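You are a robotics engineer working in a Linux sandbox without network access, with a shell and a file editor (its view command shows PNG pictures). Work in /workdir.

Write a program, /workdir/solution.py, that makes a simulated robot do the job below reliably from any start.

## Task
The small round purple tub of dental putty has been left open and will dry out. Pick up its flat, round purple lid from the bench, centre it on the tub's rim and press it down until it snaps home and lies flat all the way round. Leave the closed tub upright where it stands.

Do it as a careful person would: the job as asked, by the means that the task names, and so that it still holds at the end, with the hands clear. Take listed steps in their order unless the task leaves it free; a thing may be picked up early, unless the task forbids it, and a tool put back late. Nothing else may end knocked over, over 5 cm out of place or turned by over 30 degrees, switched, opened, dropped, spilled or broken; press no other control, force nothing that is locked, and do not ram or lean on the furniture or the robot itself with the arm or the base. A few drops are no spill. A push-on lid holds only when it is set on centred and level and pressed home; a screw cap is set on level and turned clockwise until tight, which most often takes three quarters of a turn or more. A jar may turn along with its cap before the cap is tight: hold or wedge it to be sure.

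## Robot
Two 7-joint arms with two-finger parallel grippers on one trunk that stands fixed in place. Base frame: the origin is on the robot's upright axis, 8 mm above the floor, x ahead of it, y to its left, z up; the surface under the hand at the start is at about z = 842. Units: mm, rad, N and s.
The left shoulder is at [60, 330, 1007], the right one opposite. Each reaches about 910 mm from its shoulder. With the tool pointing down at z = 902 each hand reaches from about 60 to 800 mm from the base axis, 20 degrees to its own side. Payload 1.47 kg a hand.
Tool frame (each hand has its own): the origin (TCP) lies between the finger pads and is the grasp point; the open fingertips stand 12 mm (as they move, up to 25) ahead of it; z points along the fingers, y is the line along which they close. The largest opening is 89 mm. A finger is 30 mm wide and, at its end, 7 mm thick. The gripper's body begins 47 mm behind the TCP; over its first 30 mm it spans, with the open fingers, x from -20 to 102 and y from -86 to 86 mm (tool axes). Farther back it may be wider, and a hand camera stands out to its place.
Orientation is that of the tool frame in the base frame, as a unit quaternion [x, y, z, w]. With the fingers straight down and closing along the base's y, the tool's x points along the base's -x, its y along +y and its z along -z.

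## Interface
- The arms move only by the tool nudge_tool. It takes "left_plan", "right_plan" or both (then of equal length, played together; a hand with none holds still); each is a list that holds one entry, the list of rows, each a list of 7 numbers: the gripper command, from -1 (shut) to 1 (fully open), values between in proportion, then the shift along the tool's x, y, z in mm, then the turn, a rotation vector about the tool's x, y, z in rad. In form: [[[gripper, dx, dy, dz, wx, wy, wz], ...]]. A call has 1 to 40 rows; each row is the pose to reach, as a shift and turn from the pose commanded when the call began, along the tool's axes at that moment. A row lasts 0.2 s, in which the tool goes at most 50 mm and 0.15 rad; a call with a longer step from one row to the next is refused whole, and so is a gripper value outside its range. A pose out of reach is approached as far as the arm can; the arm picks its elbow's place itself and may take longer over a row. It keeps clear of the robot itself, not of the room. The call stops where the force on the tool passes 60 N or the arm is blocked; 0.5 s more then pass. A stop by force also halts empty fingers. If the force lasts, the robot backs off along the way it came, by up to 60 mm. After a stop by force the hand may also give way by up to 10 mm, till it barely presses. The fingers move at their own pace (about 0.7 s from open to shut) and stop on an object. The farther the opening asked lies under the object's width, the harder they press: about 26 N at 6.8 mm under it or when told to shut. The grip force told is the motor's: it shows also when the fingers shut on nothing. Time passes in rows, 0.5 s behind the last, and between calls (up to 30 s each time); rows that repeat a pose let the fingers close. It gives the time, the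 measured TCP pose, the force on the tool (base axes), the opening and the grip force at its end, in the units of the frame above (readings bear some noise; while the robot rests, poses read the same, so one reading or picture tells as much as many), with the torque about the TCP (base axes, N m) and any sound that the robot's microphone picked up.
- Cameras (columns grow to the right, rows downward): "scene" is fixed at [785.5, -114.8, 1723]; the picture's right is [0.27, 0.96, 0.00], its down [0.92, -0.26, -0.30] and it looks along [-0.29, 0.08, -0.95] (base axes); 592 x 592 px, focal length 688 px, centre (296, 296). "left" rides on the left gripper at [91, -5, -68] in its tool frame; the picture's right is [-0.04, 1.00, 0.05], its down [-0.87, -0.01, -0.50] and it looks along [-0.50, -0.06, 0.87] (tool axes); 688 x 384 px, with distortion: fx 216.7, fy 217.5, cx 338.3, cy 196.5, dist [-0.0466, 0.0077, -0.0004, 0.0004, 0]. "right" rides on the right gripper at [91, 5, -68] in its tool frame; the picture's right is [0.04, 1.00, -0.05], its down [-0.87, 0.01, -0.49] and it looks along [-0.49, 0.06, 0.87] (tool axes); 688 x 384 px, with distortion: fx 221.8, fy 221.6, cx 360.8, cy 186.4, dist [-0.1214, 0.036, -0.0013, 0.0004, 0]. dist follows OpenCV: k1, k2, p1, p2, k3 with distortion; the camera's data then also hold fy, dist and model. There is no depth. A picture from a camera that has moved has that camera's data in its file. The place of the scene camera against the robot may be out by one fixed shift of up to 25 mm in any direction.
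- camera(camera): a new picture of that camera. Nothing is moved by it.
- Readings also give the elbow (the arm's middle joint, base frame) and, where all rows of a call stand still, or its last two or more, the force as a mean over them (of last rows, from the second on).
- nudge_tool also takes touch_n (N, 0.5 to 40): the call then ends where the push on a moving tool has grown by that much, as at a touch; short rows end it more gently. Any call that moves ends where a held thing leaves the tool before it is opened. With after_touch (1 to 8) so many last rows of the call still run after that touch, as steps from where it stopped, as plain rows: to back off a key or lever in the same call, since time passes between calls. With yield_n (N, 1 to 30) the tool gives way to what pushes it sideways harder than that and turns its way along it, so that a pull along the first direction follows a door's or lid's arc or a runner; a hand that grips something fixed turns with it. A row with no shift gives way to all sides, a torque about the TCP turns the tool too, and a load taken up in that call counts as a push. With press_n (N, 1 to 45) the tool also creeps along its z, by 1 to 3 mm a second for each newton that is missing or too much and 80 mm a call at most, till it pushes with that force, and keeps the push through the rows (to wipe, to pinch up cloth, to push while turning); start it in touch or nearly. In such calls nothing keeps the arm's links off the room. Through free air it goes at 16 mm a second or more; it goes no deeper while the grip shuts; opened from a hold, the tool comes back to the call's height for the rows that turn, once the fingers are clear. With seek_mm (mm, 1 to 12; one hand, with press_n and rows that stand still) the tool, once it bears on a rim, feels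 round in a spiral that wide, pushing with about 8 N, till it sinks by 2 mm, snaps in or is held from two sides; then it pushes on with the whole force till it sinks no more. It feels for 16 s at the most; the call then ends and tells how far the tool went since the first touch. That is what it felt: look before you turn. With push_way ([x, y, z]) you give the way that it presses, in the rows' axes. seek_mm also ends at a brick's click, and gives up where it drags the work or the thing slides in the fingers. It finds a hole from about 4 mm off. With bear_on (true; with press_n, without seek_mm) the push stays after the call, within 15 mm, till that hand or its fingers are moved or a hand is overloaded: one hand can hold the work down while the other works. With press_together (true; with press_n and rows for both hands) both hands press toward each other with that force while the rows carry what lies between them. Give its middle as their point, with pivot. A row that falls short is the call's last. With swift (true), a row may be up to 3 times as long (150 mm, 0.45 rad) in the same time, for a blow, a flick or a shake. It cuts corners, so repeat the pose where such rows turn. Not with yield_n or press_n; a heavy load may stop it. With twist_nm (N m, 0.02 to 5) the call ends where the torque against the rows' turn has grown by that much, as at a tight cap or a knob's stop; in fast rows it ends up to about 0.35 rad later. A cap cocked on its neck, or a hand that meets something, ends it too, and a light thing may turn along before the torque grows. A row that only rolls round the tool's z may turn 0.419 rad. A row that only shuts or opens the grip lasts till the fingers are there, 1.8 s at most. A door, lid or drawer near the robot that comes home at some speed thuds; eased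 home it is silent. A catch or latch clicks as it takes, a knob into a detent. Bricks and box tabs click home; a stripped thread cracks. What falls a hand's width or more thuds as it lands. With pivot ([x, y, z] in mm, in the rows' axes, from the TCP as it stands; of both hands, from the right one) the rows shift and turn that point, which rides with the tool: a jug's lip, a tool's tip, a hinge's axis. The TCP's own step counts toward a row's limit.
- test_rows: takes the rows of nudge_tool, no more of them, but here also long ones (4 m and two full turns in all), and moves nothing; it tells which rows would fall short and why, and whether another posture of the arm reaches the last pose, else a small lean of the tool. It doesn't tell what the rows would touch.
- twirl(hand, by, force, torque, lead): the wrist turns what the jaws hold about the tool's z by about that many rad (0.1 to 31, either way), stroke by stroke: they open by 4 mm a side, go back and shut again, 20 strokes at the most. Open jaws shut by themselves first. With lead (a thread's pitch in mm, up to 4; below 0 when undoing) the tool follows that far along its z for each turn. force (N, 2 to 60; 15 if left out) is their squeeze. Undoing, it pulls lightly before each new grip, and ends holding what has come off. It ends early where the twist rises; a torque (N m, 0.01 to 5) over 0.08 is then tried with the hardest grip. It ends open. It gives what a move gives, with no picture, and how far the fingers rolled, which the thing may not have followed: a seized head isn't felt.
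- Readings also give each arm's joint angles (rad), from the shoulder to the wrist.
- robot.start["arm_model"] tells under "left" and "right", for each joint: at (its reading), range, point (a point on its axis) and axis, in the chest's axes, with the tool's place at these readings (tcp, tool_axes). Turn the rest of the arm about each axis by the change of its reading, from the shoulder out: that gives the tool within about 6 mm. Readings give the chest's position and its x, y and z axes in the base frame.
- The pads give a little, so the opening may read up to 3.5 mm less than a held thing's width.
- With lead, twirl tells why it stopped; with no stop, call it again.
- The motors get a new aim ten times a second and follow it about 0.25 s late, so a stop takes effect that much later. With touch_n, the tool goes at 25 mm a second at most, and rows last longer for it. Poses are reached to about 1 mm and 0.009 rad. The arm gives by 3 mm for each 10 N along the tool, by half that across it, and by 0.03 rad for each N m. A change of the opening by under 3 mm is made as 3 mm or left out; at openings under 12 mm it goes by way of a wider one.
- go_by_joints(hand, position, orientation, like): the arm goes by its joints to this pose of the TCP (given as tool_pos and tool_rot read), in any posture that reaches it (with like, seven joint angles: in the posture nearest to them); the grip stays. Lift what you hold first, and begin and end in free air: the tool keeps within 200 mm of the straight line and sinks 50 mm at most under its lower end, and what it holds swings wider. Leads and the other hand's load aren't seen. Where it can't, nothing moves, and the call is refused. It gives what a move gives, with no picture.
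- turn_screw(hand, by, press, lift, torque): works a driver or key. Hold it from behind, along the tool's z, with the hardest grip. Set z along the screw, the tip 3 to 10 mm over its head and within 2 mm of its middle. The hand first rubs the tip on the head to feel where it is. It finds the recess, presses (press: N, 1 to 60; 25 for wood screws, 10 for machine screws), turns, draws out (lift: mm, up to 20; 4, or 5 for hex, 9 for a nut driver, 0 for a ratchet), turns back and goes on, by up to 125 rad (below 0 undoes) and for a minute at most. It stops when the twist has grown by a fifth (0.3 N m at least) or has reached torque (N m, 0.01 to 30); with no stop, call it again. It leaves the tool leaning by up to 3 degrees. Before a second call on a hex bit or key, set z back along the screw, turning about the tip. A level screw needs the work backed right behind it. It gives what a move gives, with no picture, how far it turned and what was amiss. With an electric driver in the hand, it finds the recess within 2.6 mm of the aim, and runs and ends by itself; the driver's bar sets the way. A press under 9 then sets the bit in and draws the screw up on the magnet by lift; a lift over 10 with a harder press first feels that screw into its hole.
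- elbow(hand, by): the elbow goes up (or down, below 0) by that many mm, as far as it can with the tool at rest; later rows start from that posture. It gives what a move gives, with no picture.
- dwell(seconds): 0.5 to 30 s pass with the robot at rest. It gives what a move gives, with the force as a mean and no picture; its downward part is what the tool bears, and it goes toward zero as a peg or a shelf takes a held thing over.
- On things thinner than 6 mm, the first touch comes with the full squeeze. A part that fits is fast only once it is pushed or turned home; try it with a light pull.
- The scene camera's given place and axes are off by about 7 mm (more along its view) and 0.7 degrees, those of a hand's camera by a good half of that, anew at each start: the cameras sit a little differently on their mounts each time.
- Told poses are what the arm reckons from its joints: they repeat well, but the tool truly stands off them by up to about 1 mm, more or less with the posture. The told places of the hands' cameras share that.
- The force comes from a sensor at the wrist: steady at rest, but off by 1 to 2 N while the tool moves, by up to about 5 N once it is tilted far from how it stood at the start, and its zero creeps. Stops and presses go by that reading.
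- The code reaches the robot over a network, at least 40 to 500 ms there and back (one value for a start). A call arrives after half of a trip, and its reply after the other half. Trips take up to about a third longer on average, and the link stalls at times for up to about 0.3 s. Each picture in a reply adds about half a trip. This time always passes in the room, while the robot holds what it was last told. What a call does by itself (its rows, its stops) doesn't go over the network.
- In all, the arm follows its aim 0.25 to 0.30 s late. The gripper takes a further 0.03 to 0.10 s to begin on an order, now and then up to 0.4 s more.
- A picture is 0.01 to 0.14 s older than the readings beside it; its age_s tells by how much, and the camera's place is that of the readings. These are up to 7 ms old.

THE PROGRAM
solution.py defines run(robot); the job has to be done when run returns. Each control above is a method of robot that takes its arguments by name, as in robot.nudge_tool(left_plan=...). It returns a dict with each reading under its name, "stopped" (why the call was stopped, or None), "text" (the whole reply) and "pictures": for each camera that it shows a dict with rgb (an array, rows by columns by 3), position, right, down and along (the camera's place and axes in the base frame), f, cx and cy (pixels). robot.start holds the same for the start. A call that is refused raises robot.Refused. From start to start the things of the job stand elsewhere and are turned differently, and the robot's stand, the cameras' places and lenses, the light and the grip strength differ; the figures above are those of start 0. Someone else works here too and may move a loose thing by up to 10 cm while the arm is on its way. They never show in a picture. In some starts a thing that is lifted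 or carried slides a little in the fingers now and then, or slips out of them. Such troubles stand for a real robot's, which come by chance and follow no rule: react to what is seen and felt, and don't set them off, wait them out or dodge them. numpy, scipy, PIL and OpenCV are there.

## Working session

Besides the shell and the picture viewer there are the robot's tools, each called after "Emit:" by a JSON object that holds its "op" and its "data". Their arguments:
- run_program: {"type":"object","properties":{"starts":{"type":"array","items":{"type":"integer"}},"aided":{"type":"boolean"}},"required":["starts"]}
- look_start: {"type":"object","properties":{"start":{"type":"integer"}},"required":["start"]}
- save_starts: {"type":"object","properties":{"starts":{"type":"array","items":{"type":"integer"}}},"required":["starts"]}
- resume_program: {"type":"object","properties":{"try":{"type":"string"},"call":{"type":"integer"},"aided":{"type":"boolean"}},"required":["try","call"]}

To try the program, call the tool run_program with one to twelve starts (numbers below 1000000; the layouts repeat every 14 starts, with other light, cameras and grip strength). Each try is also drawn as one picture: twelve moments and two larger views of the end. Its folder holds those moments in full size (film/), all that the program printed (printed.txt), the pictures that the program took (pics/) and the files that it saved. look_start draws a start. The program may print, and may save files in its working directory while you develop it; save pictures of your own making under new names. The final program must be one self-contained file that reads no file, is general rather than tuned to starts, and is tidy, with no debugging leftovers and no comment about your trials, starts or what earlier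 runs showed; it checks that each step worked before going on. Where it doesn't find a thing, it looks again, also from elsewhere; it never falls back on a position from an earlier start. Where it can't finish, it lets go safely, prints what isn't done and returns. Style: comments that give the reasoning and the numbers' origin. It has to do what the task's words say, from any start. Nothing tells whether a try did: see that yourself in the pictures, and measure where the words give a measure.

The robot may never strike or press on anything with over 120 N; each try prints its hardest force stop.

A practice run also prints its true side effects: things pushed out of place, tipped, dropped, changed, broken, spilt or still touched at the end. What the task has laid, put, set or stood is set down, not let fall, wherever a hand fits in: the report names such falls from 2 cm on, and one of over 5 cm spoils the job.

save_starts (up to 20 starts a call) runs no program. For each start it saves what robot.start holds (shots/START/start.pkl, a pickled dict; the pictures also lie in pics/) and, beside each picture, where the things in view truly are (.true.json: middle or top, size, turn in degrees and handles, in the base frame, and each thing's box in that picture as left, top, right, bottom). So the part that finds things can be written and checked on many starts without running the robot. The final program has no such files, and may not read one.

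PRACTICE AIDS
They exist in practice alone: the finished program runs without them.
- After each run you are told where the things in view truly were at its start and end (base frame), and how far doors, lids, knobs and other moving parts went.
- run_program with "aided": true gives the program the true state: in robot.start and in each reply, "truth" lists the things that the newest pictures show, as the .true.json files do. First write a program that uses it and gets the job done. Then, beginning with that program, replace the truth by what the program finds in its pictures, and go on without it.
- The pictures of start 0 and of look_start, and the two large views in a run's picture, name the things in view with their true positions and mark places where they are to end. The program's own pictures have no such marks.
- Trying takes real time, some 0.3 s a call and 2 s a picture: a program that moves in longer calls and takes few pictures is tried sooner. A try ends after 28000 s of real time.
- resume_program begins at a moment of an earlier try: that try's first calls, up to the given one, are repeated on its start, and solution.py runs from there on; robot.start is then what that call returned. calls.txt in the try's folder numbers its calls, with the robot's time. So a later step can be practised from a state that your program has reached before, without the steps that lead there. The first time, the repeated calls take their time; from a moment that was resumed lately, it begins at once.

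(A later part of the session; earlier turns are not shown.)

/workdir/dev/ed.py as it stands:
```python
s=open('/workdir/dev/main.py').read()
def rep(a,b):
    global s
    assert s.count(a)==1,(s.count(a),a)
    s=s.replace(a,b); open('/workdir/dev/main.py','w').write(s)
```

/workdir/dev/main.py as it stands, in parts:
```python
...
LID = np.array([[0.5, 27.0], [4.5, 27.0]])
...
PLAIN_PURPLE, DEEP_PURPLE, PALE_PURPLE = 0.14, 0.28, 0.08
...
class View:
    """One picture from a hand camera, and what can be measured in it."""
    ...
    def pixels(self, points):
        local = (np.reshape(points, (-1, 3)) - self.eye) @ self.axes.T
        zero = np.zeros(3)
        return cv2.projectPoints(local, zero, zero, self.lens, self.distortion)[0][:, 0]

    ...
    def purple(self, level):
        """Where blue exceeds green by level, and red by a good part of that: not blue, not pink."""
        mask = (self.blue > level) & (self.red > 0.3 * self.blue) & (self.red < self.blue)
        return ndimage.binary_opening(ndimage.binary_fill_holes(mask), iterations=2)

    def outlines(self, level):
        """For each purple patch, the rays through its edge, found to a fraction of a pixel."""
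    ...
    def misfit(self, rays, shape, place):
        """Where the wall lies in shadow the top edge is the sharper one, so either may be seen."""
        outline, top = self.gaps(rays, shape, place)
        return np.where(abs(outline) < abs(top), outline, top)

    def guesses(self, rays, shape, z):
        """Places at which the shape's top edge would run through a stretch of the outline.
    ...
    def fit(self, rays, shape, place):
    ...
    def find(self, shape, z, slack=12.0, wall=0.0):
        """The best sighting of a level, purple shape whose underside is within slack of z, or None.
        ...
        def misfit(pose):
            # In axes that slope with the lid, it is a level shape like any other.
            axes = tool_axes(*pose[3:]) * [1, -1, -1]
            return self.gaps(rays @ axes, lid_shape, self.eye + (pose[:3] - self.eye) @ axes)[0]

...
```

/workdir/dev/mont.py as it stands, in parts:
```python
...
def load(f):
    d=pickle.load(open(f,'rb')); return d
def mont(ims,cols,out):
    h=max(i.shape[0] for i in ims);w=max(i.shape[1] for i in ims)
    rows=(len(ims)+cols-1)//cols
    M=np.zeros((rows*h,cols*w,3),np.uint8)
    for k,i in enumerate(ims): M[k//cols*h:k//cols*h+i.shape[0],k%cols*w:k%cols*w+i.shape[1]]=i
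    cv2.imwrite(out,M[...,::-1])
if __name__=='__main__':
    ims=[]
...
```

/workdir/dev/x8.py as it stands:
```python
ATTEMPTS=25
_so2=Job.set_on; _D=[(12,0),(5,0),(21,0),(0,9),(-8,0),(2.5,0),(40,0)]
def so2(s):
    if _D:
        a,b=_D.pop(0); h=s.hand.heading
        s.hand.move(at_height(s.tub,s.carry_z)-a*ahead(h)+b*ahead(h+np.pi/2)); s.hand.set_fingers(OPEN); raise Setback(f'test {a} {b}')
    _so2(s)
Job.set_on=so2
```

```bash
cd /workdir && cat runs/028_start23/printed.txt | head -50; cut -c1-135 runs/028_start23/log.txt | sed -n 105,200p
```

```text
Setback: test 12 0.
Setback: test 5 0.
Setback: test 21 0.
Setback: test 0 9.
Setback: the lid is no longer where it was.
Setback: the lid is no longer where it was.
Setback: the lid is no longer where it was.
Setback: test -8 0.
Setback: the lid is no longer where it was.
Setback: the lid is no longer where it was.
Setback: the lid is no longer where it was.
Setback: the lid is no longer where it was.
Setback: the lid is no longer where it was.
Setback: the lid is no longer where it was.
Setback: the lid is no longer where it was.
Setback: the lid is no longer where it was.
Setback: the lid is no longer where it was.
Setback: the lid is no longer where it was.
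Setback: the lid is no longer where it was.
Setback: the lid is no longer where it was.
Setback: the lid is no longer where it was.
Setback: the lid is no longer where it was.
Setback: the lid is no longer where it was.
Setback: the lid is no longer where it was.
Setback: the lid is no longer where it was.
Not done: the lid is not pressed home on the tub, because it did not work in 25 attempts.
      find tub 858.1 (array([763. ,  96.4, 858.9]), 1.0, 0.0) r 26.0
 141.5 r so2 move [760.2 104.8 900.6] [17.6 45. ] F [-0.8  1.1 -1.3] op 53.6 q [-2.323, -0.915, 2.77, 1.203, 0.058, 0.312, 0.342] 
 143.4 r so2 set_fingers [760.2 104.8 900.6] [17.6 45. ] F [-0.8  1.  -1.2] op 66.2 q [-2.321, -0.915, 2.77, 1.203, 0.058, 0.312, 0.342
 144.9 r let_go move [760.3 104.5 935.1] [17.6 45. ] F [-0.7  1.1 -1.3] op 66.2 q [-2.311, -0.876, 2.751, 1.175, 0.066, 0.382, 0.337] 
 146.5 r let_go set_fingers [760.4 104.4 935.3] [17.6 45. ] F [-0.9  1.1 -1.4] op 66.2 q [-2.311, -0.874, 2.751, 1.175, 0.066, 0.382, 0
      look 25
      find tub 858.1 None r 26.0
      find lid 858.1 None r 27.0
      find lid 892.1 None r 27.0
 150.4 r look_round_tub move [658.3  63.8 938.6] [17.6 45. ] F [-0.5  1.3 -1.3] op 66.2 q [-2.002, -0.525, 2.539, 1.808, 0.005, 0.143, 
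      look 26
      find tub 858.1 None r 26.0
      find lid 858.1 None r 27.0
      find lid 892.1 (array([761.3, 106.7, 887.7]), 0.75, 0.04) r 27.0
 153.7 r approach_lid move [761.  107.  929.4] [19.3 45. ] F [-0.6  1.1 -0.8] op 66.2 q [-2.316, -0.887, 2.756, 1.171, 0.138, 0.365, 0.
      look 27
      find lid 858.1 None r 27.0
      find lid 892.1 None r 27.0
 156.0 r let_go move [761.3 106.5 935.1] [19.3 45. ] F [-0.5  1.2 -1.4] op 66.2 q [-2.314, -0.881, 2.752, 1.169, 0.138, 0.374, 0.244] 
 157.7 r let_go set_fingers [761.2 106.6 934.6] [19.3 45. ] F [-0.4  1.4 -1.3] op 66.2 q [-2.314, -0.881, 2.752, 1.169, 0.138, 0.374, 0
      look 28
      find tub 858.1 None r 26.0
      find lid 858.1 None r 27.0
      find lid 892.1 None r 27.0
 161.5 r look_round_tub move [659.1  59.5 938.8] [19.3 45. ] F [-0.6  1.1 -1.3] op 66.2 q [-2.026, -0.511, 2.566, 1.822, 0.093, 0.126, 
      look 29
      find tub 858.1 None r 26.0
      find lid 858.1 None r 27.0
      find lid 892.1 (array([761.2, 106.8, 888.2]), 0.79, 0.03) r 27.0
 164.7 r approach_lid move [761.3 107.2 930.5] [19.3 45. ] F [-0.8  1.5 -0.8] op 66.2 q [-2.306, -0.892, 2.74, 1.168, 0.161, 0.37, 0.23
      look 30
      find lid 858.1 None r 27.0
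      find lid 892.1 None r 27.0
 167.1 r let_go move [761.1 107.4 935.2] [19.3 45. ] F [-0.5  0.8 -1.6] op 66.2 q [-2.304, -0.885, 2.737, 1.166, 0.161, 0.377, 0.232] 
 168.8 r let_go set_fingers [761.1 107.4 935.1] [19.3 45. ] F [-0.6  0.7 -1.4] op 66.2 q [-2.304, -0.885, 2.737, 1.164, 0.161, 0.377, 0
      look 31
      find tub 858.1 None r 26.0
      find lid 858.1 None r 27.0
      find lid 892.1 None r 27.0
 172.5 r look_round_tub move [658.7  60.  938.7] [19.3 45. ] F [-0.8  1.1 -1.6] op 66.2 q [-2.044, -0.506, 2.585, 1.824, 0.049, 0.126, 
      look 32
      find tub 858.1 None r 26.0
      find lid 858.1 None r 27.0
      find lid 892.1 (array([761.4, 107.1, 887.8]), 0.83, 0.03) r 27.0
 175.8 r approach_lid move [761.7 106.8 929.2] [19.3 45. ] F [-0.8  0.8 -1.5] op 66.2 q [-2.306, -0.894, 2.738, 1.169, 0.166, 0.367, 0.
      look 33
      find lid 858.1 None r 27.0
      find lid 892.1 None r 27.0
 178.2 r let_go move [761.8 106.6 936. ] [19.3 45. ] F [-0.8  1.1 -1.1] op 66.2 q [-2.304, -0.885, 2.735, 1.162, 0.168, 0.38, 0.227] 
 179.9 r let_go set_fingers [761.8 106.6 935.7] [19.3 45. ] F [-0.8  1.  -1. ] op 66.2 q [-2.304, -0.887, 2.735, 1.162, 0.166, 0.379, 0
      look 34
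      find tub 858.1 None r 26.0
      find lid 858.1 None r 27.0
      find lid 892.1 None r 27.0
 183.6 r look_round_tub move [658.9  60.7 938.9] [19.3 45. ] F [-0.7  1.  -1.3] op 66.2 q [-2.044, -0.508, 2.585, 1.822, 0.045, 0.126, 
      look 35
      find tub 858.1 None r 26.0
      find lid 858.1 None r 27.0
      find lid 892.1 (array([761.2, 106.8, 888.1]), 0.79, 0.03) r 27.0
 186.8 r approach_lid move [761.5 106.6 930. ] [19.3 45. ] F [-0.9  1.  -1.7] op 66.2 q [-2.306, -0.89, 2.738, 1.169, 0.162, 0.368, 0.2
      look 36
      find lid 858.1 None r 27.0
      find lid 892.1 (array([759.1, 105.1, 890.5]), 0.67, 0.0) r 27.0
 194.7 r pick_up lower [759.3 105.  891.2] [19.3 45. ] F [-0.6  0.8 -1.2] op 66.2 q [-2.309, -0.927, 2.754, 1.22, 0.157, 0.281, 0.244] 
      look 37
      find lid 858.1 None r 27.0
      find lid 892.1 (array([759.1, 104.7, 890.3]), 0.67, 0.0) r 27.0
 197.5 r pick_up set_fingers [759.4 105.  891.7] [19.3 45. ] F [-0.4  0.8 -0.7] op 53.6 q [-2.3, -0.929, 2.744, 1.218, 0.157, 0.284, 0.
 198.8 r pick_up move [759.2 104.6 900. ] [19.3 45. ] F [-0.5  1.  -1.3] op 53.6 q [-2.307, -0.915, 2.751, 1.218, 0.159, 0.297, 0.239] 
 201.8 r sight_tub move [663.4  64.6 899.9] [17.6 45. ] F [-0.7  1.  -1.3] op 53.6 q [-2.03, -0.606, 2.571, 1.808, 0.089, 0.068, 0.346]
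      look 38
      find tub 858.1 (array([763. ,  96.5, 859.2]), 1.0, 0.26) r 26.0
 204.4 r sight_tub move [705.3  77.6 900.2] [17.6 45. ] F [-0.6  1.1 -1.4] op 53.6 q [-2.155, -0.719, 2.653, 1.593, 0.126, 0.152, 0.307
      look 39
      find tub 858.1 (array([763.2,  96.4, 858.6]), 1.0, 0.0) r 26.0
 207.2 r so2 move [770.7  99.1 899.6] [17.6 45. ] F [-0.7  0.9 -1.6] op 53.6 q [-2.313, -0.953, 2.723, 1.155, 0.171, 0.332, 0.265] 
 209.2 r so2 set_fingers [771.6  99.6 899.9] [17.6 45. ] F [-0.8  0.7 -1.2] op 66.2 q [-2.314, -0.958, 2.723, 1.147, 0.171, 0.335, 0.26
 210.7 r let_go move [771.4  99.5 935.7] [17.6 45. ] F [-0.8  0.8 -1.4] op 66.2 q [-2.332, -0.908, 2.747, 1.117, 0.117, 0.405, 0.286] 
 212.4 r let_go set_fingers [771.6  99.2 935.3] [17.6 45. ] F [-0.8  0.8 -1.3] op 66.2 q [-2.334, -0.908, 2.747, 1.119, 0.119, 0.403, 0
      look 40
      find tub 858.1 None r 26.0
      find lid 858.1 None r 27.0
      find lid 892.1 None r 27.0
 215.8 r look_round_tub move [658.2  62.  938.8] [17.6 45. ] F [-0.8  0.4 -1.6] op 66.2 q [-1.993, -0.525, 2.529, 1.813, 0.061, 0.141, 
      look 41
      find tub 858.1 None r 26.0
      find lid 858.1 None r 27.0
      find lid 892.1 (array([770.9,  99.8, 891.6]), 0.88, 0.13) r 27.0
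 219.1 r approach_lid move [770.7 100.2 932.9] [17.8 45. ] F [-0.5  1.  -1.2] op 66.2 q [-2.328, -0.909, 2.744, 1.122, 0.136, 0.4, 0.26
      look 42
      find lid 858.1 None r 27.0
      find lid 892.1 None r 27.0
 221.4 r let_go move [770.6 100.7 935.2] [17.8 45. ] F [-0.8  1.  -1.3] op 66.2 q [-2.328, -0.908, 2.742, 1.119, 0.138, 0.403, 0.267] 
 223.0 r let_go set_fingers [770.6 100.7 934.9] [17.8 45. ] F [-0.6  0.8 -1.1] op 66.2 q [-2.328, -0.908, 2.742, 1.121, 0.138, 0.403, 0
      look 43
      find tub 858.1 None r 26.0
```

```bash
cd /workdir && cat > dev/t8.py <<'E'
import sys; sys.path.insert(0,'dev')
from main import *; from mont import *
np.set_printoptions(precision=1,suppress=True)
ims=[]; z=float(sys.argv[1])
for f in sys.argv[2:]:
    d=load(f); v=View(d['pic'],0); print(f)
    for level in (PLAIN_PURPLE,DEEP_PURPLE,PALE_PURPLE):
        for rays in v.outlines(level):
            gs=sorted(v.guesses(rays,LID,z),key=lambda p:-np.sum(abs(v.misfit(rays,LID,p))<1))
            print('  ',level,[(s.place,round(float(s.support),2)) for s in [v.fit(rays,LID,g) for g in gs[:3]]])
    rays=np.vstack([np.empty((0,3)),*v.outlines(.14)])
    px=v.pixels(v.eye+rays*100); c=np.median(px,0)
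    S=3; im=cv2.resize(d['pic']['rgb'],None,fx=S,fy=S,interpolation=cv2.INTER_CUBIC)
    for p in px: cv2.circle(im,tuple(((p+.5)*S).astype(int).tolist()),1,(0,255,0),-1)
    ims.append(np.ascontiguousarray(cv2.getRectSubPix(im,(520,460),(float(c[0]*S),float(c[1]*S)))))
mont(ims,2,'dev/m0.png')
E
python dev/t8.py 892.1 runs/028_start23/v{27,36,42,41}.pkl
```

```text
runs/028_start23/v27.pkl
   0.14 [(array([761.7, 102.9, 907.2]), 0.42), (array([761.7, 102.9, 907.2]), 0.42), (array([761.7, 102.9, 907.2]), 0.42)]
   0.28 [(array([761.8, 102.9, 907.3]), 0.46), (array([761.8, 102.9, 907.3]), 0.46), (array([761.8, 102.9, 907.3]), 0.46)]
   0.08 []
   0.08 []
   0.08 [(array([761.7, 102.9, 907.3]), 0.42), (array([761.7, 102.9, 907.3]), 0.42), (array([761.7, 102.9, 907.3]), 0.42)]
runs/028_start23/v36.pkl
   0.14 [(array([762.1, 102.7, 909.1]), 0.5), (array([762.1, 102.7, 909.1]), 0.5), (array([762.1, 102.7, 909.1]), 0.5)]
   0.28 [(array([759.1, 105.1, 890.5]), 0.67), (array([759.1, 105.1, 890.5]), 0.67), (array([759.1, 105.1, 890.5]), 0.67)]
   0.08 []
   0.08 []
   0.08 [(array([762.2, 102.7, 909.1]), 0.5), (array([762.2, 102.7, 909.1]), 0.5), (array([762.2, 102.7, 909.1]), 0.5)]
runs/028_start23/v42.pkl
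   0.14 [(array([769.2,  98.6, 904.8]), 0.58), (array([769.2,  98.6, 904.8]), 0.58), (array([769.2,  98.6, 904.8]), 0.58)]
   0.28 [(array([769.5,  98.3, 902.8]), 0.46), (array([769.5,  98.3, 902.8]), 0.46), (array([769.5,  98.3, 902.8]), 0.46)]
   0.08 []
   0.08 []
   0.08 [(array([769.2,  98.5, 904.5]), 0.58), (array([769.2,  98.5, 904.5]), 0.58), (array([769.2,  98.5, 904.5]), 0.58)]
runs/028_start23/v41.pkl
   0.14 [(array([771.3,  99.9, 891.1]), 0.75), (array([771.3,  99.9, 891.1]), 0.75), (array([771.3,  99.9, 891.1]), 0.75)]
   0.28 [(array([770.9,  99.8, 891.6]), 0.88), (array([770.9,  99.8, 891.6]), 0.88), (array([767.5,  98.5, 896.2]), 0.75)]
   0.08 [(array([771.5, 100. , 890.8]), 0.71), (array([771.5, 100. , 890.8]), 0.71), (array([771.5, 100. , 890.8]), 0.71)]
```

View /workdir/dev/m0.png

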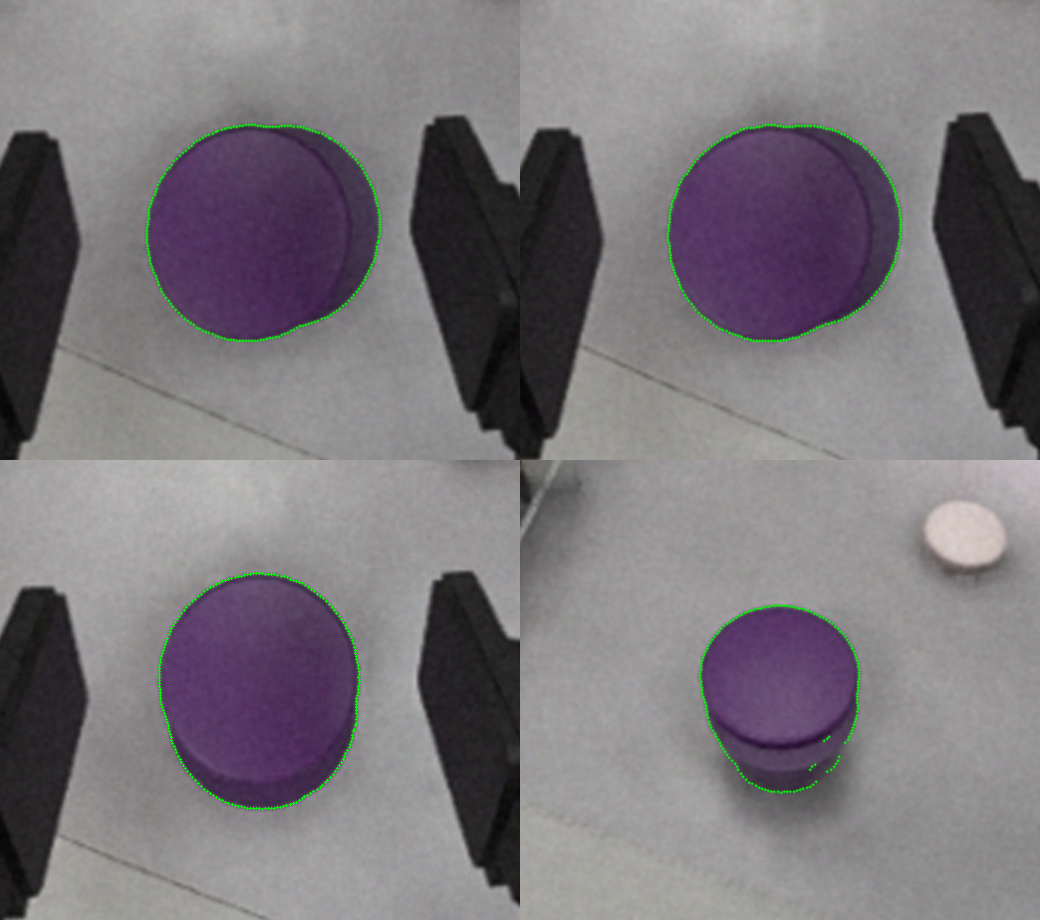

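```bash
cd /workdir && cat > dev/t9.py <<'E'
import sys; sys.path.insert(0,'dev')
from main import *; from mont import *
np.set_printoptions(precision=1,suppress=True)
z=float(sys.argv[1])
for f in sys.argv[2:]:
    d=load(f); v=View(d['pic'],0); print(f)
    for rays in v.outlines(.14):
        for g in v.guesses(rays,LID,z):
            s=v.fit(rays,LID,g)
            p=least_squares(lambda p: v.misfit(rays, LID, p), g, loss="cauchy", f_scale=.3).x
            near=rays[abs(v.misfit(rays,LID,g))<2]
            q=least_squares(lambda p: v.misfit(near, LID, p), g, loss="cauchy", f_scale=.3).x
            print('  ',g,np.sum(abs(v.misfit(rays,LID,g))<1),len(rays),s.place,round(s.support,2),p,q,np.sum(abs(v.misfit(rays,LID,q))<.8))
E
python dev/t9.py 892.1 runs/028_start23/v{27,36,42}.pkl
```

```text
runs/028_start23/v27.pkl
   [758.9 105.1 890.1] 128 212 [761.7 102.9 907.2] 0.42 [759.  105.  890.4] [758.9 105.1 890.1] 127
   [758.9 105.1 890.2] 128 212 [761.7 102.9 907.2] 0.42 [759.  105.  890.4] [758.9 105.1 890.1] 127
   [758.7 105.2 889.4] 126 212 [761.7 102.9 907.2] 0.42 [759.  105.  890.4] [758.9 105.1 890.1] 127
   [758.6 105.2 888.6] 125 212 [761.7 102.9 907.2] 0.42 [759.  105.  890.4] [758.9 105.1 890.1] 127
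   [765.2 102.9 909. ] 66 212 [761.7 102.9 907.2] 0.42 [762.2 102.7 909.3] [764.7 103.1 910.1] 59
   [762.5  96.1 879.5] 96 212 [761.7 102.9 907.2] 0.42 [762.5  96.4 880.5] [762.5  96.1 879.3] 96
   [762.5  95.9 878.5] 96 212 [761.7 102.9 907.2] 0.42 [762.5  96.4 880.5] [762.5  96.1 879.3] 96
   [762.1  97.1 885.1] 87 212 [761.7 102.9 907.2] 0.42 [762.5  96.4 880.5] [762.5  96.1 879.5] 96
   [759.  103.  905.3] 74 212 [761.7 102.9 907.2] 0.42 [759.  105.  890.4] [759.3 102.9 904.5] 70
   [759.  105.  890.6] 130 212 [761.7 102.9 907.2] 0.42 [759.  105.  890.4] [758.9 105.1 890.1] 127
runs/028_start23/v36.pkl
   [759.1 105.1 890.2] 129 213 [762.1 102.7 909.1] 0.5 [759.1 105.1 890.5] [759.1 105.2 890.2] 128
   [759.1 105.1 890.7] 129 213 [762.1 102.7 909.1] 0.5 [759.1 105.1 890.5] [759.1 105.2 890.2] 128
   [758.8 105.2 889.4] 127 213 [762.1 102.7 909.1] 0.5 [759.1 105.1 890.5] [759.1 105.2 890.2] 128
   [758.4 105.3 887.9] 122 213 [762.1 102.7 909.1] 0.5 [759.1 105.1 890.5] [759.  105.2 890.2] 127
   [765.5 103.1 909.7] 67 213 [762.1 102.7 909.1] 0.5 [762.1 102.7 909.1] [764.9 103.2 910.6] 60
   [762.7  96.2 879.6] 97 213 [762.1 102.7 909.1] 0.5 [762.6  96.4 880.4] [762.6  96.2 879.4] 95
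   [762.6  96.  878.9] 97 213 [762.1 102.7 909.1] 0.5 [762.6  96.4 880.4] [762.6  96.2 879.4] 95
   [762.3  97.1 884.2] 88 213 [762.1 102.7 909.1] 0.5 [762.6  96.4 880.4] [762.6  96.2 879.5] 96
   [759.2 101.  916.8] 74 213 [762.1 102.7 909.1] 0.5 [762.1 102.7 909.1] [760.  101.7 914.5] 82
   [759.2 102.9 906.7] 73 213 [762.1 102.7 909.1] 0.5 [762.1 102.7 909.1] [759.5 102.9 905.7] 67
   [759.1 105.1 890.2] 129 213 [762.1 102.7 909.1] 0.5 [759.1 105.1 890.5] [759.1 105.2 890.2] 128
runs/028_start23/v42.pkl
   [770.7  98.4 897.1] 92 206 [769.2  98.6 904.8] 0.58 [770.5  99.4 890.6] [770.5  99.  893.1] 98
   [765.   96.5 888.8] 84 206 [769.2  98.6 904.8] 0.58 [769.2  98.6 904.8] [762.6  96.3 880. ] 96
   [762.   96.1 877.8] 95 206 [769.2  98.6 904.8] 0.58 [762.9  96.4 881. ] [762.3  96.2 879. ] 95
   [762.2  96.2 878.8] 96 206 [769.2  98.6 904.8] 0.58 [762.9  96.4 881. ] [762.3  96.2 879. ] 95
   [766.5  99.8 899.9] 72 206 [769.2  98.6 904.8] 0.58 [769.2  98.6 904.8] [766.9  99.4 900.2] 65
   [769.1 102.6 913.8] 85 206 [769.2  98.6 904.8] 0.58 [769.2  98.6 904.8] [768.8 101.7 911.9] 88
   [770.4  99.8 892.4] 124 206 [769.2  98.6 904.8] 0.58 [770.5  99.4 890.6] [770.5  99.5 890.3] 123
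   [770.7  99.5 889.1] 122 206 [769.2  98.6 904.8] 0.58 [770.5  99.4 890.6] [770.6  99.5 890.2] 123
   [770.7  99.6 888.8] 122 206 [769.2  98.6 904.8] 0.58 [770.5  99.4 890.6] [770.6  99.5 890.2] 123
   [770.6  99.3 890.9] 125 206 [769.2  98.6 904.8] 0.58 [770.5  99.4 890.6] [770.6  99.5 890.3] 123
```

```bash
cd /workdir && cp dev/main.py dev/old.py && PYTHONPATH=dev python - <<'E'
from ed import rep
rep('''        for noise in (1.0, 0.3):    # px; the second pass all but ignores what is not this thing
            place = least_squares(lambda p: self.misfit(rays, shape, p), place, loss="cauchy",
                                  f_scale=noise).x
''','''        for noise in (0.6, 0.3):    # px; what is four times as far off belongs to something else
            own = rays[abs(self.misfit(rays, shape, place)) < 4 * noise]
            if len(own) >= 12:
                place = least_squares(lambda p: self.misfit(own, shape, p), place, loss="cauchy",
                                      f_scale=noise).x
''')
E
cat > dev/cmp.py <<'E'
import sys,re,glob,os; sys.path.insert(0,'dev')
import numpy as np, main, old; from mont import *
from multiprocessing import Pool
np.set_printoptions(precision=1,suppress=True)
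jobs=[]
for run in sorted(glob.glob('runs/0*')):
    if not os.path.exists(run+'/log.txt') or int(run[5:8])<int(sys.argv[1]): continue
    n=None
    for l in open(run+'/log.txt'):
        m=re.match(r'\s+look (\d+)',l)
        if m: n=int(m[1])
        m=re.match(r'\s+find (lid|tub) ([\d.]+)',l)
        if m and n and os.path.exists(f'{run}/v{n:02d}.pkl') and n<46: jobs.append((f'{run}/v{n:02d}.pkl',m[1],float(m[2])))
def do(j):
    f,k,z=j; d=load(f); out=[]
    for M in (old,main):
        a=(35.,.15) if (k=='tub' and z==842.) else (6.,) if (k=='lid' and z>870 and d['reply'][d['side']+'_opening']>60) else ()
        out.append(M.View(d['pic'],0).find(M.LID if k=='lid' else M.TUB,z,*a))
    return [o and (o.place,o.support) for o in out]
if __name__=='__main__':
    R=Pool(os.cpu_count()).map(do,jobs,8); D=[]
    for j,(a,b) in zip(jobs,R):
        if a and b: D.append(np.linalg.norm(a[0]-b[0]))
        if bool(a)!=bool(b) or (a and (D[-1]>1.0)): print(j,a and (a[0],round(a[1],2)),b and (b[0],round(b[1],2)))
    print(len(jobs),len(D),np.percentile(D,[50,90,99,100]))
E
nproc; time OMP_NUM_THREADS=1 python dev/cmp.py 12 | sed 's/np.float64//g; s/array//g' | tail -70
```

```text
2
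('runs/014_start20/v09.pkl', 'tub', 854.6) None (([726.7, 181.2, 852. ]), (0.79))
('runs/014_start20/v10.pkl', 'tub', 854.6) None (([729.6, 183.5, 849. ]), (0.79))
('runs/014_start20/v11.pkl', 'tub', 854.6) None (([729.4, 180.8, 851.1]), (0.79))
('runs/015_start12/v14.pkl', 'tub', 856.6) None (([835.1,  83.1, 858.2]), (0.79))
('runs/015_start12/v15.pkl', 'tub', 856.6) None (([836.7,  82.4, 857.6]), (0.79))
('runs/015_start12/v16.pkl', 'tub', 856.6) None (([837.9,  83.4, 856.1]), (0.79))
('runs/015_start12/v17.pkl', 'tub', 856.6) None (([834.7,  82. , 857.7]), (0.75))
('runs/015_start12/v22.pkl', 'lid', 890.6) (([804.2,  71. , 886.9]), (0.62)) (([803.4,  71.3, 889.3]), (0.62))
('runs/015_start12/v25.pkl', 'tub', 856.6) None (([835.4,  82.7, 858.2]), (0.79))
('runs/015_start12/v26.pkl', 'tub', 856.6) None (([835.3,  82.4, 858.7]), (0.79))
('runs/015_start12/v27.pkl', 'tub', 856.6) None (([833.8,  82.7, 858.3]), (0.79))
('runs/015_start12/v28.pkl', 'tub', 856.6) None (([835.8,  81.4, 856.9]), (0.75))
('runs/015_start12/v29.pkl', 'lid', 890.6) (([803.9,  71.4, 887.7]), (0.62)) (([804.3,  71.3, 886.1]), (0.62))
('runs/015_start12/v33.pkl', 'lid', 890.6) None (([803.3,  71.3, 888.7]), (0.62))
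('runs/015_start12/v36.pkl', 'tub', 856.6) None (([836.3,  82.9, 857.4]), (0.79))
('runs/015_start12/v37.pkl', 'tub', 856.6) None (([836.7,  82.7, 857.8]), (0.79))
('runs/015_start12/v38.pkl', 'tub', 856.6) None (([835.4,  82.8, 857.8]), (0.79))
('runs/015_start12/v39.pkl', 'tub', 856.6) None (([835.7,  82. , 857.1]), (0.75))
('runs/015_start12/v40.pkl', 'lid', 890.6) None (([804.6,  71.1, 884.6]), (0.62))
('runs/022_start70532/v05.pkl', 'lid', 840.6) (([ 756.1, -195.2,  838.3]), (0.88)) (([ 755.5, -195.3,  840.7]), (0.88))
('runs/023_start70532/v05.pkl', 'lid', 840.7) (([ 756.3, -196.2,  838.8]), (0.88)) (([ 755.8, -196.4,  841. ]), (0.88))
('runs/027_start23/v20.pkl', 'lid', 890.7) None (([750.3,  93.6, 890.2]), (0.67))
('runs/027_start8/v04.pkl', 'tub', 847.4) (([798.1, 163.9, 845.9]), (0.62)) (([798.4, 164.5, 845. ]), (0.62))
('runs/027_start8/v23.pkl', 'lid', 852.3) (([736.4, 138.8, 849.6]), (0.92)) (([737.2, 138.7, 852. ]), (0.83))
('runs/027_start8/v26.pkl', 'tub', 852.1) (([785.1, 154.4, 862.6]), (0.71)) (([784.1, 154.2, 858.8]), (0.75))
('runs/027_start8/v28.pkl', 'lid', 878.7) (([784.9, 154.1, 884.3]), (0.71)) (([783.9, 153.9, 880.4]), (0.71))
('runs/027_start8/v35.pkl', 'lid', 886.2) None (([786.1, 154.5, 885.1]), (0.71))
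('runs/027_start8/v36.pkl', 'lid', 886.2) (([776.4, 150.3, 891.6]), (0.75)) (([786.1, 154.5, 883.8]), (0.79))
('runs/027_start8/v37.pkl', 'lid', 886.2) (([774.7, 150.2, 892. ]), (0.75)) (([784.3, 153.9, 885. ]), (0.79))
('runs/027_start8/v38.pkl', 'lid', 886.2) (([777.1, 152. , 890.4]), (0.75)) (([784.2, 154.4, 885.3]), (0.79))
('runs/027_start8/v39.pkl', 'lid', 886.2) None (([789.9, 156.1, 882.8]), (0.83))
('runs/027_start8/v40.pkl', 'lid', 886.2) None (([788.8, 154.2, 888.6]), (0.67))
('runs/028_start23/v25.pkl', 'tub', 858.1) None (([759.6, 105.2, 869.3]), (0.67))
('runs/028_start23/v25.pkl', 'lid', 892.1) None (([759.2, 105.2, 890.3]), (0.67))
('runs/028_start23/v26.pkl', 'tub', 858.1) (([757.7, 105. , 867.3]), (0.79)) (([756.9, 104.5, 868.7]), (0.75))
('runs/028_start23/v27.pkl', 'lid', 892.1) None (([758.9, 105.1, 890. ]), (0.67))
('runs/028_start23/v28.pkl', 'tub', 858.1) None (([759.4, 105.2, 869.2]), (0.67))
('runs/028_start23/v28.pkl', 'lid', 892.1) None (([758.9, 105.1, 890.2]), (0.67))
('runs/028_start23/v30.pkl', 'lid', 892.1) None (([759. , 105.3, 889.8]), (0.67))
('runs/028_start23/v31.pkl', 'tub', 858.1) None (([759.6, 105.5, 869.3]), (0.67))
('runs/028_start23/v31.pkl', 'lid', 892.1) None (([759.1, 105.3, 890.3]), (0.67))
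('runs/028_start23/v33.pkl', 'lid', 892.1) None (([759.1, 105.1, 890.3]), (0.67))
('runs/028_start23/v34.pkl', 'tub', 858.1) None (([759.6, 105.5, 869.1]), (0.67))
('runs/028_start23/v34.pkl', 'lid', 892.1) None (([759. , 105.4, 890. ]), (0.67))
('runs/028_start23/v40.pkl', 'tub', 858.1) None (([771.2,  99.8, 869.1]), (0.71))
('runs/028_start23/v40.pkl', 'lid', 892.1) None (([770.8,  99.7, 890.1]), (0.71))
('runs/028_start23/v41.pkl', 'tub', 858.1) None (([768.2,  98.9, 869.4]), (0.67))
('runs/028_start23/v42.pkl', 'lid', 892.1) None (([770.6,  99.5, 890.2]), (0.71))
('runs/028_start23/v43.pkl', 'tub', 858.1) None (([771. ,  99.9, 869.4]), (0.71))
('runs/028_start23/v43.pkl', 'lid', 892.1) None (([770.6,  99.8, 890.4]), (0.71))
('runs/028_start23/v44.pkl', 'tub', 858.1) None (([767.5,  99. , 869.6]), (0.67))
('runs/028_start23/v44.pkl', 'lid', 892.1) (([767.3,  99. , 895.7]), (0.79)) (([770.8, 100.1, 891. ]), (0.83))
('runs/028_start23/v45.pkl', 'lid', 892.1) None (([770.7,  99.6, 890.7]), (0.71))
('runs/028_start8/v08.pkl', 'tub', 851.7) (([782.7, 153. , 861.8]), (0.71)) (([781.8, 152.8, 858.2]), (0.75))
('runs/028_start8/v10.pkl', 'lid', 885.7) (([781.9, 152.8, 879.8]), (0.75)) (([782.9, 153. , 882.8]), (0.71))
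('runs/028_start8/v28.pkl', 'tub', 851.7) None (([802.1, 161.5, 862.1]), (0.71))
('runs/028_start8/v28.pkl', 'lid', 885.8) None (([801.7, 161.3, 883.2]), (0.71))
('runs/028_start8/v29.pkl', 'tub', 851.7) (([798.1, 159.5, 862.4]), (0.79)) (([798.9, 159.8, 861.3]), (0.79))
('runs/028_start8/v30.pkl', 'lid', 885.8) None (([801.7, 161.1, 882.8]), (0.71))
('runs/028_start8/v31.pkl', 'tub', 851.7) None (([802.2, 161.2, 861.7]), (0.71))
('runs/028_start8/v31.pkl', 'lid', 885.8) None (([801.8, 161. , 882.8]), (0.71))
('runs/028_start8/v33.pkl', 'lid', 885.8) None (([801.8, 161.3, 883.1]), (0.71))
('runs/028_start8/v34.pkl', 'tub', 851.7) None (([802.1, 161.2, 862.1]), (0.71))
('runs/028_start8/v34.pkl', 'lid', 885.8) None (([801.8, 161.1, 883.1]), (0.71))
('runs/028_start8/v36.pkl', 'lid', 885.8) None (([801.9, 161.1, 883.2]), (0.71))
('runs/028_start8/v37.pkl', 'tub', 851.7) None (([802. , 161.3, 862.1]), (0.71))
('runs/028_start8/v37.pkl', 'lid', 885.8) None (([801.7, 161.1, 883.1]), (0.71))
1226 1040 [ 0.   0.1  2.4 13.2]
real	2m3.788s
user	3m56.760s
sys	0m7.700s
```

```bash
cd /workdir && OMP_NUM_THREADS=1 python dev/cmp.py 5 | sed 's/np.float64//g; s/array//g' > dev/cmp.txt; wc -l dev/cmp.txt; grep -c 'None$' dev/cmp.txt; grep 'None$' dev/cmp.txt; grep -v -E '02[78]_|015_|014_' dev/cmp.txt | grep -v 'None$' | cut -c1-150 | head -50
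```

```text
68 dev/cmp.txt
0
('runs/022_start70532/v05.pkl', 'lid', 840.6) (([ 756.1, -195.2,  838.3]), (0.88)) (([ 755.5, -195.3,  840.7]), (0.88))
('runs/023_start70532/v05.pkl', 'lid', 840.7) (([ 756.3, -196.2,  838.8]), (0.88)) (([ 755.8, -196.4,  841. ]), (0.88))
1271 1085 [ 0.   0.1  2.3 13.2]
```

```bash
cd /workdir && cat dev/main.py dev/dbg.py dev/x8.py > solution.py
```

```text
(no output)
```

Emit:
{"op": "run_program", "data": {"starts": [23,8], "aided": true}}

```text
start 23: the program ran to its end; ended at 337 s after 168 calls; force stops 0; side effects: none; picture: runs/029_start23/film.png
truly, at the start (base frame, mm): putty tub middle [762.0, 96.0, 874.0], turned -36.0 degrees; end lamp lower arm middle [622.0, -288.0, 1135.0], turned to 0.0 degrees (shut -30.0, open 30.0); end lamp swivel middle [589.0, -307.0, 903.0], turned to 0.0 degrees (shut -70.0, open 70.0)
truly, at the end (base frame, mm): putty tub middle [762.0, 97.0, 874.0], turned -37.0 degrees; putty tub lid middle [762.0, 97.0, 893.0], turned -154.0 degrees; end lamp lower arm middle [622.0, -288.0, 1135.0], turned to 0.0 degrees (shut -30.0, open 30.0); end lamp swivel middle [589.0, -307.0, 903.0], turned to 0.0 degrees (shut -70.0, open 70.0); syringe screw plunger middle [783.0, 238.0, 952.0], turned to -0.0 degrees (shut 0.0, open 360.0); dentine syringe middle [783.0, 238.0, 898.0], turned 101.0 degrees; teaching lamp swivel middle [650.0, 484.0, 903.0], turned to -0.0 degrees (shut -70.0, open 70.0); syringe screw plunger middle [781.0, 271.0, 952.0], turned to -0.0 degrees (shut 0.0, open 360.0); teaching lamp lower arm middle [704.0, 503.0, 1120.0], turned to 0.0 degrees (shut -30.0, open 30.0); syringe screw plunger middle [822.0, 240.0, 952.0], turned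 to -0.0 degrees (shut 0.0, open 360.0); dentine syringe middle [781.0, 271.0, 898.0], turned 97.0 degrees; syringe screw plunger middle [800.0, 273.0, 952.0], turned to -0.0 degrees (shut 0.0, open 360.0); dentine syringe middle [822.0, 240.0, 898.0], turned 99.0 degrees; dentine syringe middle [800.0, 273.0, 898.0], turned 84.0 degrees; syringe screw plunger middle [820.0, 274.0, 952.0], turned to -0.0 degrees (shut 0.0, open 360.0); dentine syringe rack middle [811.0, 256.0, 890.0], turned 94.0 degrees
truly, parts that move: end lamp lower arm turns from -30 (shut) to 30 (open) degrees: 0 at the start, 0 to 0 on the way, 0 at the end; end lamp swivel turns from -70 (shut) to 70 (open) degrees: 0 at the start, 0 to 0 on the way, 0 at the end; teaching lamp swivel turns from -70 (shut) to 70 (open) degrees: -0 at the start, -0 to -0 on the way, -0 at the end; teaching lamp lower arm turns from -30 (shut) to 30 (open) degrees: 0 at the start, 0 to 0 on the way, 0 at the end; syringe screw plunger turns from 0 (shut) to 360 (open) degrees: -0 at the start, -0 to -0 on the way, -0 at the end; syringe screw plunger turns from 0 (shut) to 360 (open) degrees: -0 at the start, -0 to -0 on the way, -0 at the end; syringe screw plunger turns from 0 (shut) to 360 (open) degrees: -0 at the start, -0 to -0 on the way, -0 at the end; syringe screw plunger turns from 0 (shut) to 360 (open) degrees: -0 at the start, -0 to -0 on the way, -0 at the end
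Setback: test 12 0.
Setback: test 5 0.
Setback: test 21 0.
Setback: test 0 9.
Setback: test -8 0.
Setback: test 2.5 0.
Setback: test 40 0.
The lid has snapped home and lies flat on the tub.

start 8: the program ran to its end; ended at 338 s after 194 calls; force stops 0; side effects: none; picture: runs/029_start8/film.png
truly, at the start (base frame, mm): putty tub middle [794.0, 158.0, 868.0], turned -71.0 degrees; end lamp lower arm middle [609.0, -283.0, 1129.0], turned to 0.0 degrees (shut -30.0, open 30.0); syringe screw plunger middle [698.0, 260.0, 945.0], turned to 0.0 degrees (shut 0.0, open 360.0); syringe screw plunger middle [691.0, 293.0, 945.0], turned to 0.0 degrees (shut 0.0, open 360.0); syringe screw plunger middle [710.0, 297.0, 945.0], turned to 0.0 degrees (shut 0.0, open 360.0); syringe screw plunger middle [664.0, 396.0, 945.0], turned to -0.0 degrees (shut 0.0, open 360.0); dentine syringe middle [698.0, 260.0, 892.0], turned 108.0 degrees; dentine syringe middle [691.0, 293.0, 892.0], turned 104.0 degrees; teaching lamp lower arm middle [583.0, 512.0, 1114.0], turned to 0.0 degrees (shut -30.0, open 30.0); teaching lamp swivel middle [532.0, 486.0, 897.0], turned to -0.0 degrees (shut -70.0, open 70.0); syringe screw plunger middle [657.0, 430.0, 945.0], turned to -0.0 degrees (shut 0.0, open 360.0); syringe screw plunger middle [736.0, 268.0, 945.0], turned to 0.0 degrees (shut 0.0, open 360.0); syringe screw plunger middle [683.0, 400.0, 945.0], turned to -0.0 degrees (shut 0.0, open 360.0); syringe screw plunger middle [729.0, 301.0, 945.0], turned to 0.0 degrees (shut 0.0, open 360.0); dentine syringe middle [710.0, 297.0, 892.0], turned 91.0 degrees; enamel syringe middle [664.0, 396.0, 892.0], turned 112.0 degrees
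truly, at the end (base frame, mm): end lamp lower arm middle [609.0, -283.0, 1129.0], turned to 0.0 degrees (shut -30.0, open 30.0); syringe screw plunger middle [698.0, 260.0, 945.0], turned to 0.0 degrees (shut 0.0, open 360.0); end lamp swivel middle [580.0, -306.0, 897.0], turned to 0.0 degrees (shut -70.0, open 70.0); dentine syringe middle [698.0, 260.0, 892.0], turned 108.0 degrees; syringe screw plunger middle [691.0, 293.0, 945.0], turned to 0.0 degrees (shut 0.0, open 360.0); syringe screw plunger middle [736.0, 268.0, 945.0], turned to 0.0 degrees (shut 0.0, open 360.0); syringe screw plunger middle [710.0, 297.0, 945.0], turned to 0.0 degrees (shut 0.0, open 360.0); syringe cap middle [698.0, 260.0, 863.0], turned 108.0 degrees; dentine syringe middle [691.0, 293.0, 892.0], turned 104.0 degrees; putty tub lid middle [795.0, 158.0, 887.0], turned 137.0 degrees; syringe screw plunger middle [755.0, 271.0, 945.0], turned to 0.0 degrees (shut 0.0, open 360.0); dentine syringe middle [736.0, 268.0, 892.0], turned 106.0 degrees; syringe screw plunger middle [729.0, 301.0, 945.0], turned to 0.0 degrees (shut 0.0, open 360.0); dentine syringe middle [710.0, 297.0, 892.0], turned 91.0 degrees; dentine syringe rack middle [723.0, 282.0, 884.0], turned 101.0 degrees; syringe cap middle [691.0, 293.0, 863.0], turned 104.0 degrees
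truly, parts that move: end lamp lower arm turns from -30 (shut) to 30 (open) degrees: 0 at the start, 0 to 0 on the way, 0 at the end; syringe screw plunger turns from 0 (shut) to 360 (open) degrees: 0 at the start, 0 to 0 on the way, 0 at the end; syringe screw plunger turns from 0 (shut) to 360 (open) degrees: 0 at the start, 0 to 0 on the way, 0 at the end; syringe screw plunger turns from 0 (shut) to 360 (open) degrees: 0 at the start, 0 to 0 on the way, 0 at the end; syringe screw plunger turns from 0 (shut) to 360 (open) degrees: -0 at the start, -0 to -0 on the way, -0 at the end; teaching lamp lower arm turns from -30 (shut) to 30 (open) degrees: 0 at the start, 0 to 0 on the way, 0 at the end; teaching lamp swivel turns from -70 (shut) to 70 (open) degrees: -0 at the start, -0 to -0 on the way, -0 at the end; syringe screw plunger turns from 0 (shut) to 360 (open) degrees: -0 at the start, -0 to -0 on the way, -0 at the end
Setback: test 12 0.
Setback: test 5 0.
Setback: the lid has slipped out of the fingers.
Setback: test 21 0.
Setback: the lid has slipped out of the fingers.
Setback: test 0 9.
Setback: the lid has slipped out of the fingers.
Setback: test 2.5 0.
Setback: test 40 0.
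Setback: the lid has slipped out of the fingers.
The lid has snapped home and lies flat on the tub.
```

```bash
cd /workdir && cp dev/main.py solution.py && python -m py_compile solution.py && awk 'length>100' solution.py | wc -l && (python -m pyflakes solution.py 2>&1 | head -3); grep -n -i -E 'open\(|pickle|truth|trial|start [0-9]' solution.py; wc -l solution.py
```

```text
0
python3.13: No module named pyflakes
840 solution.py
```

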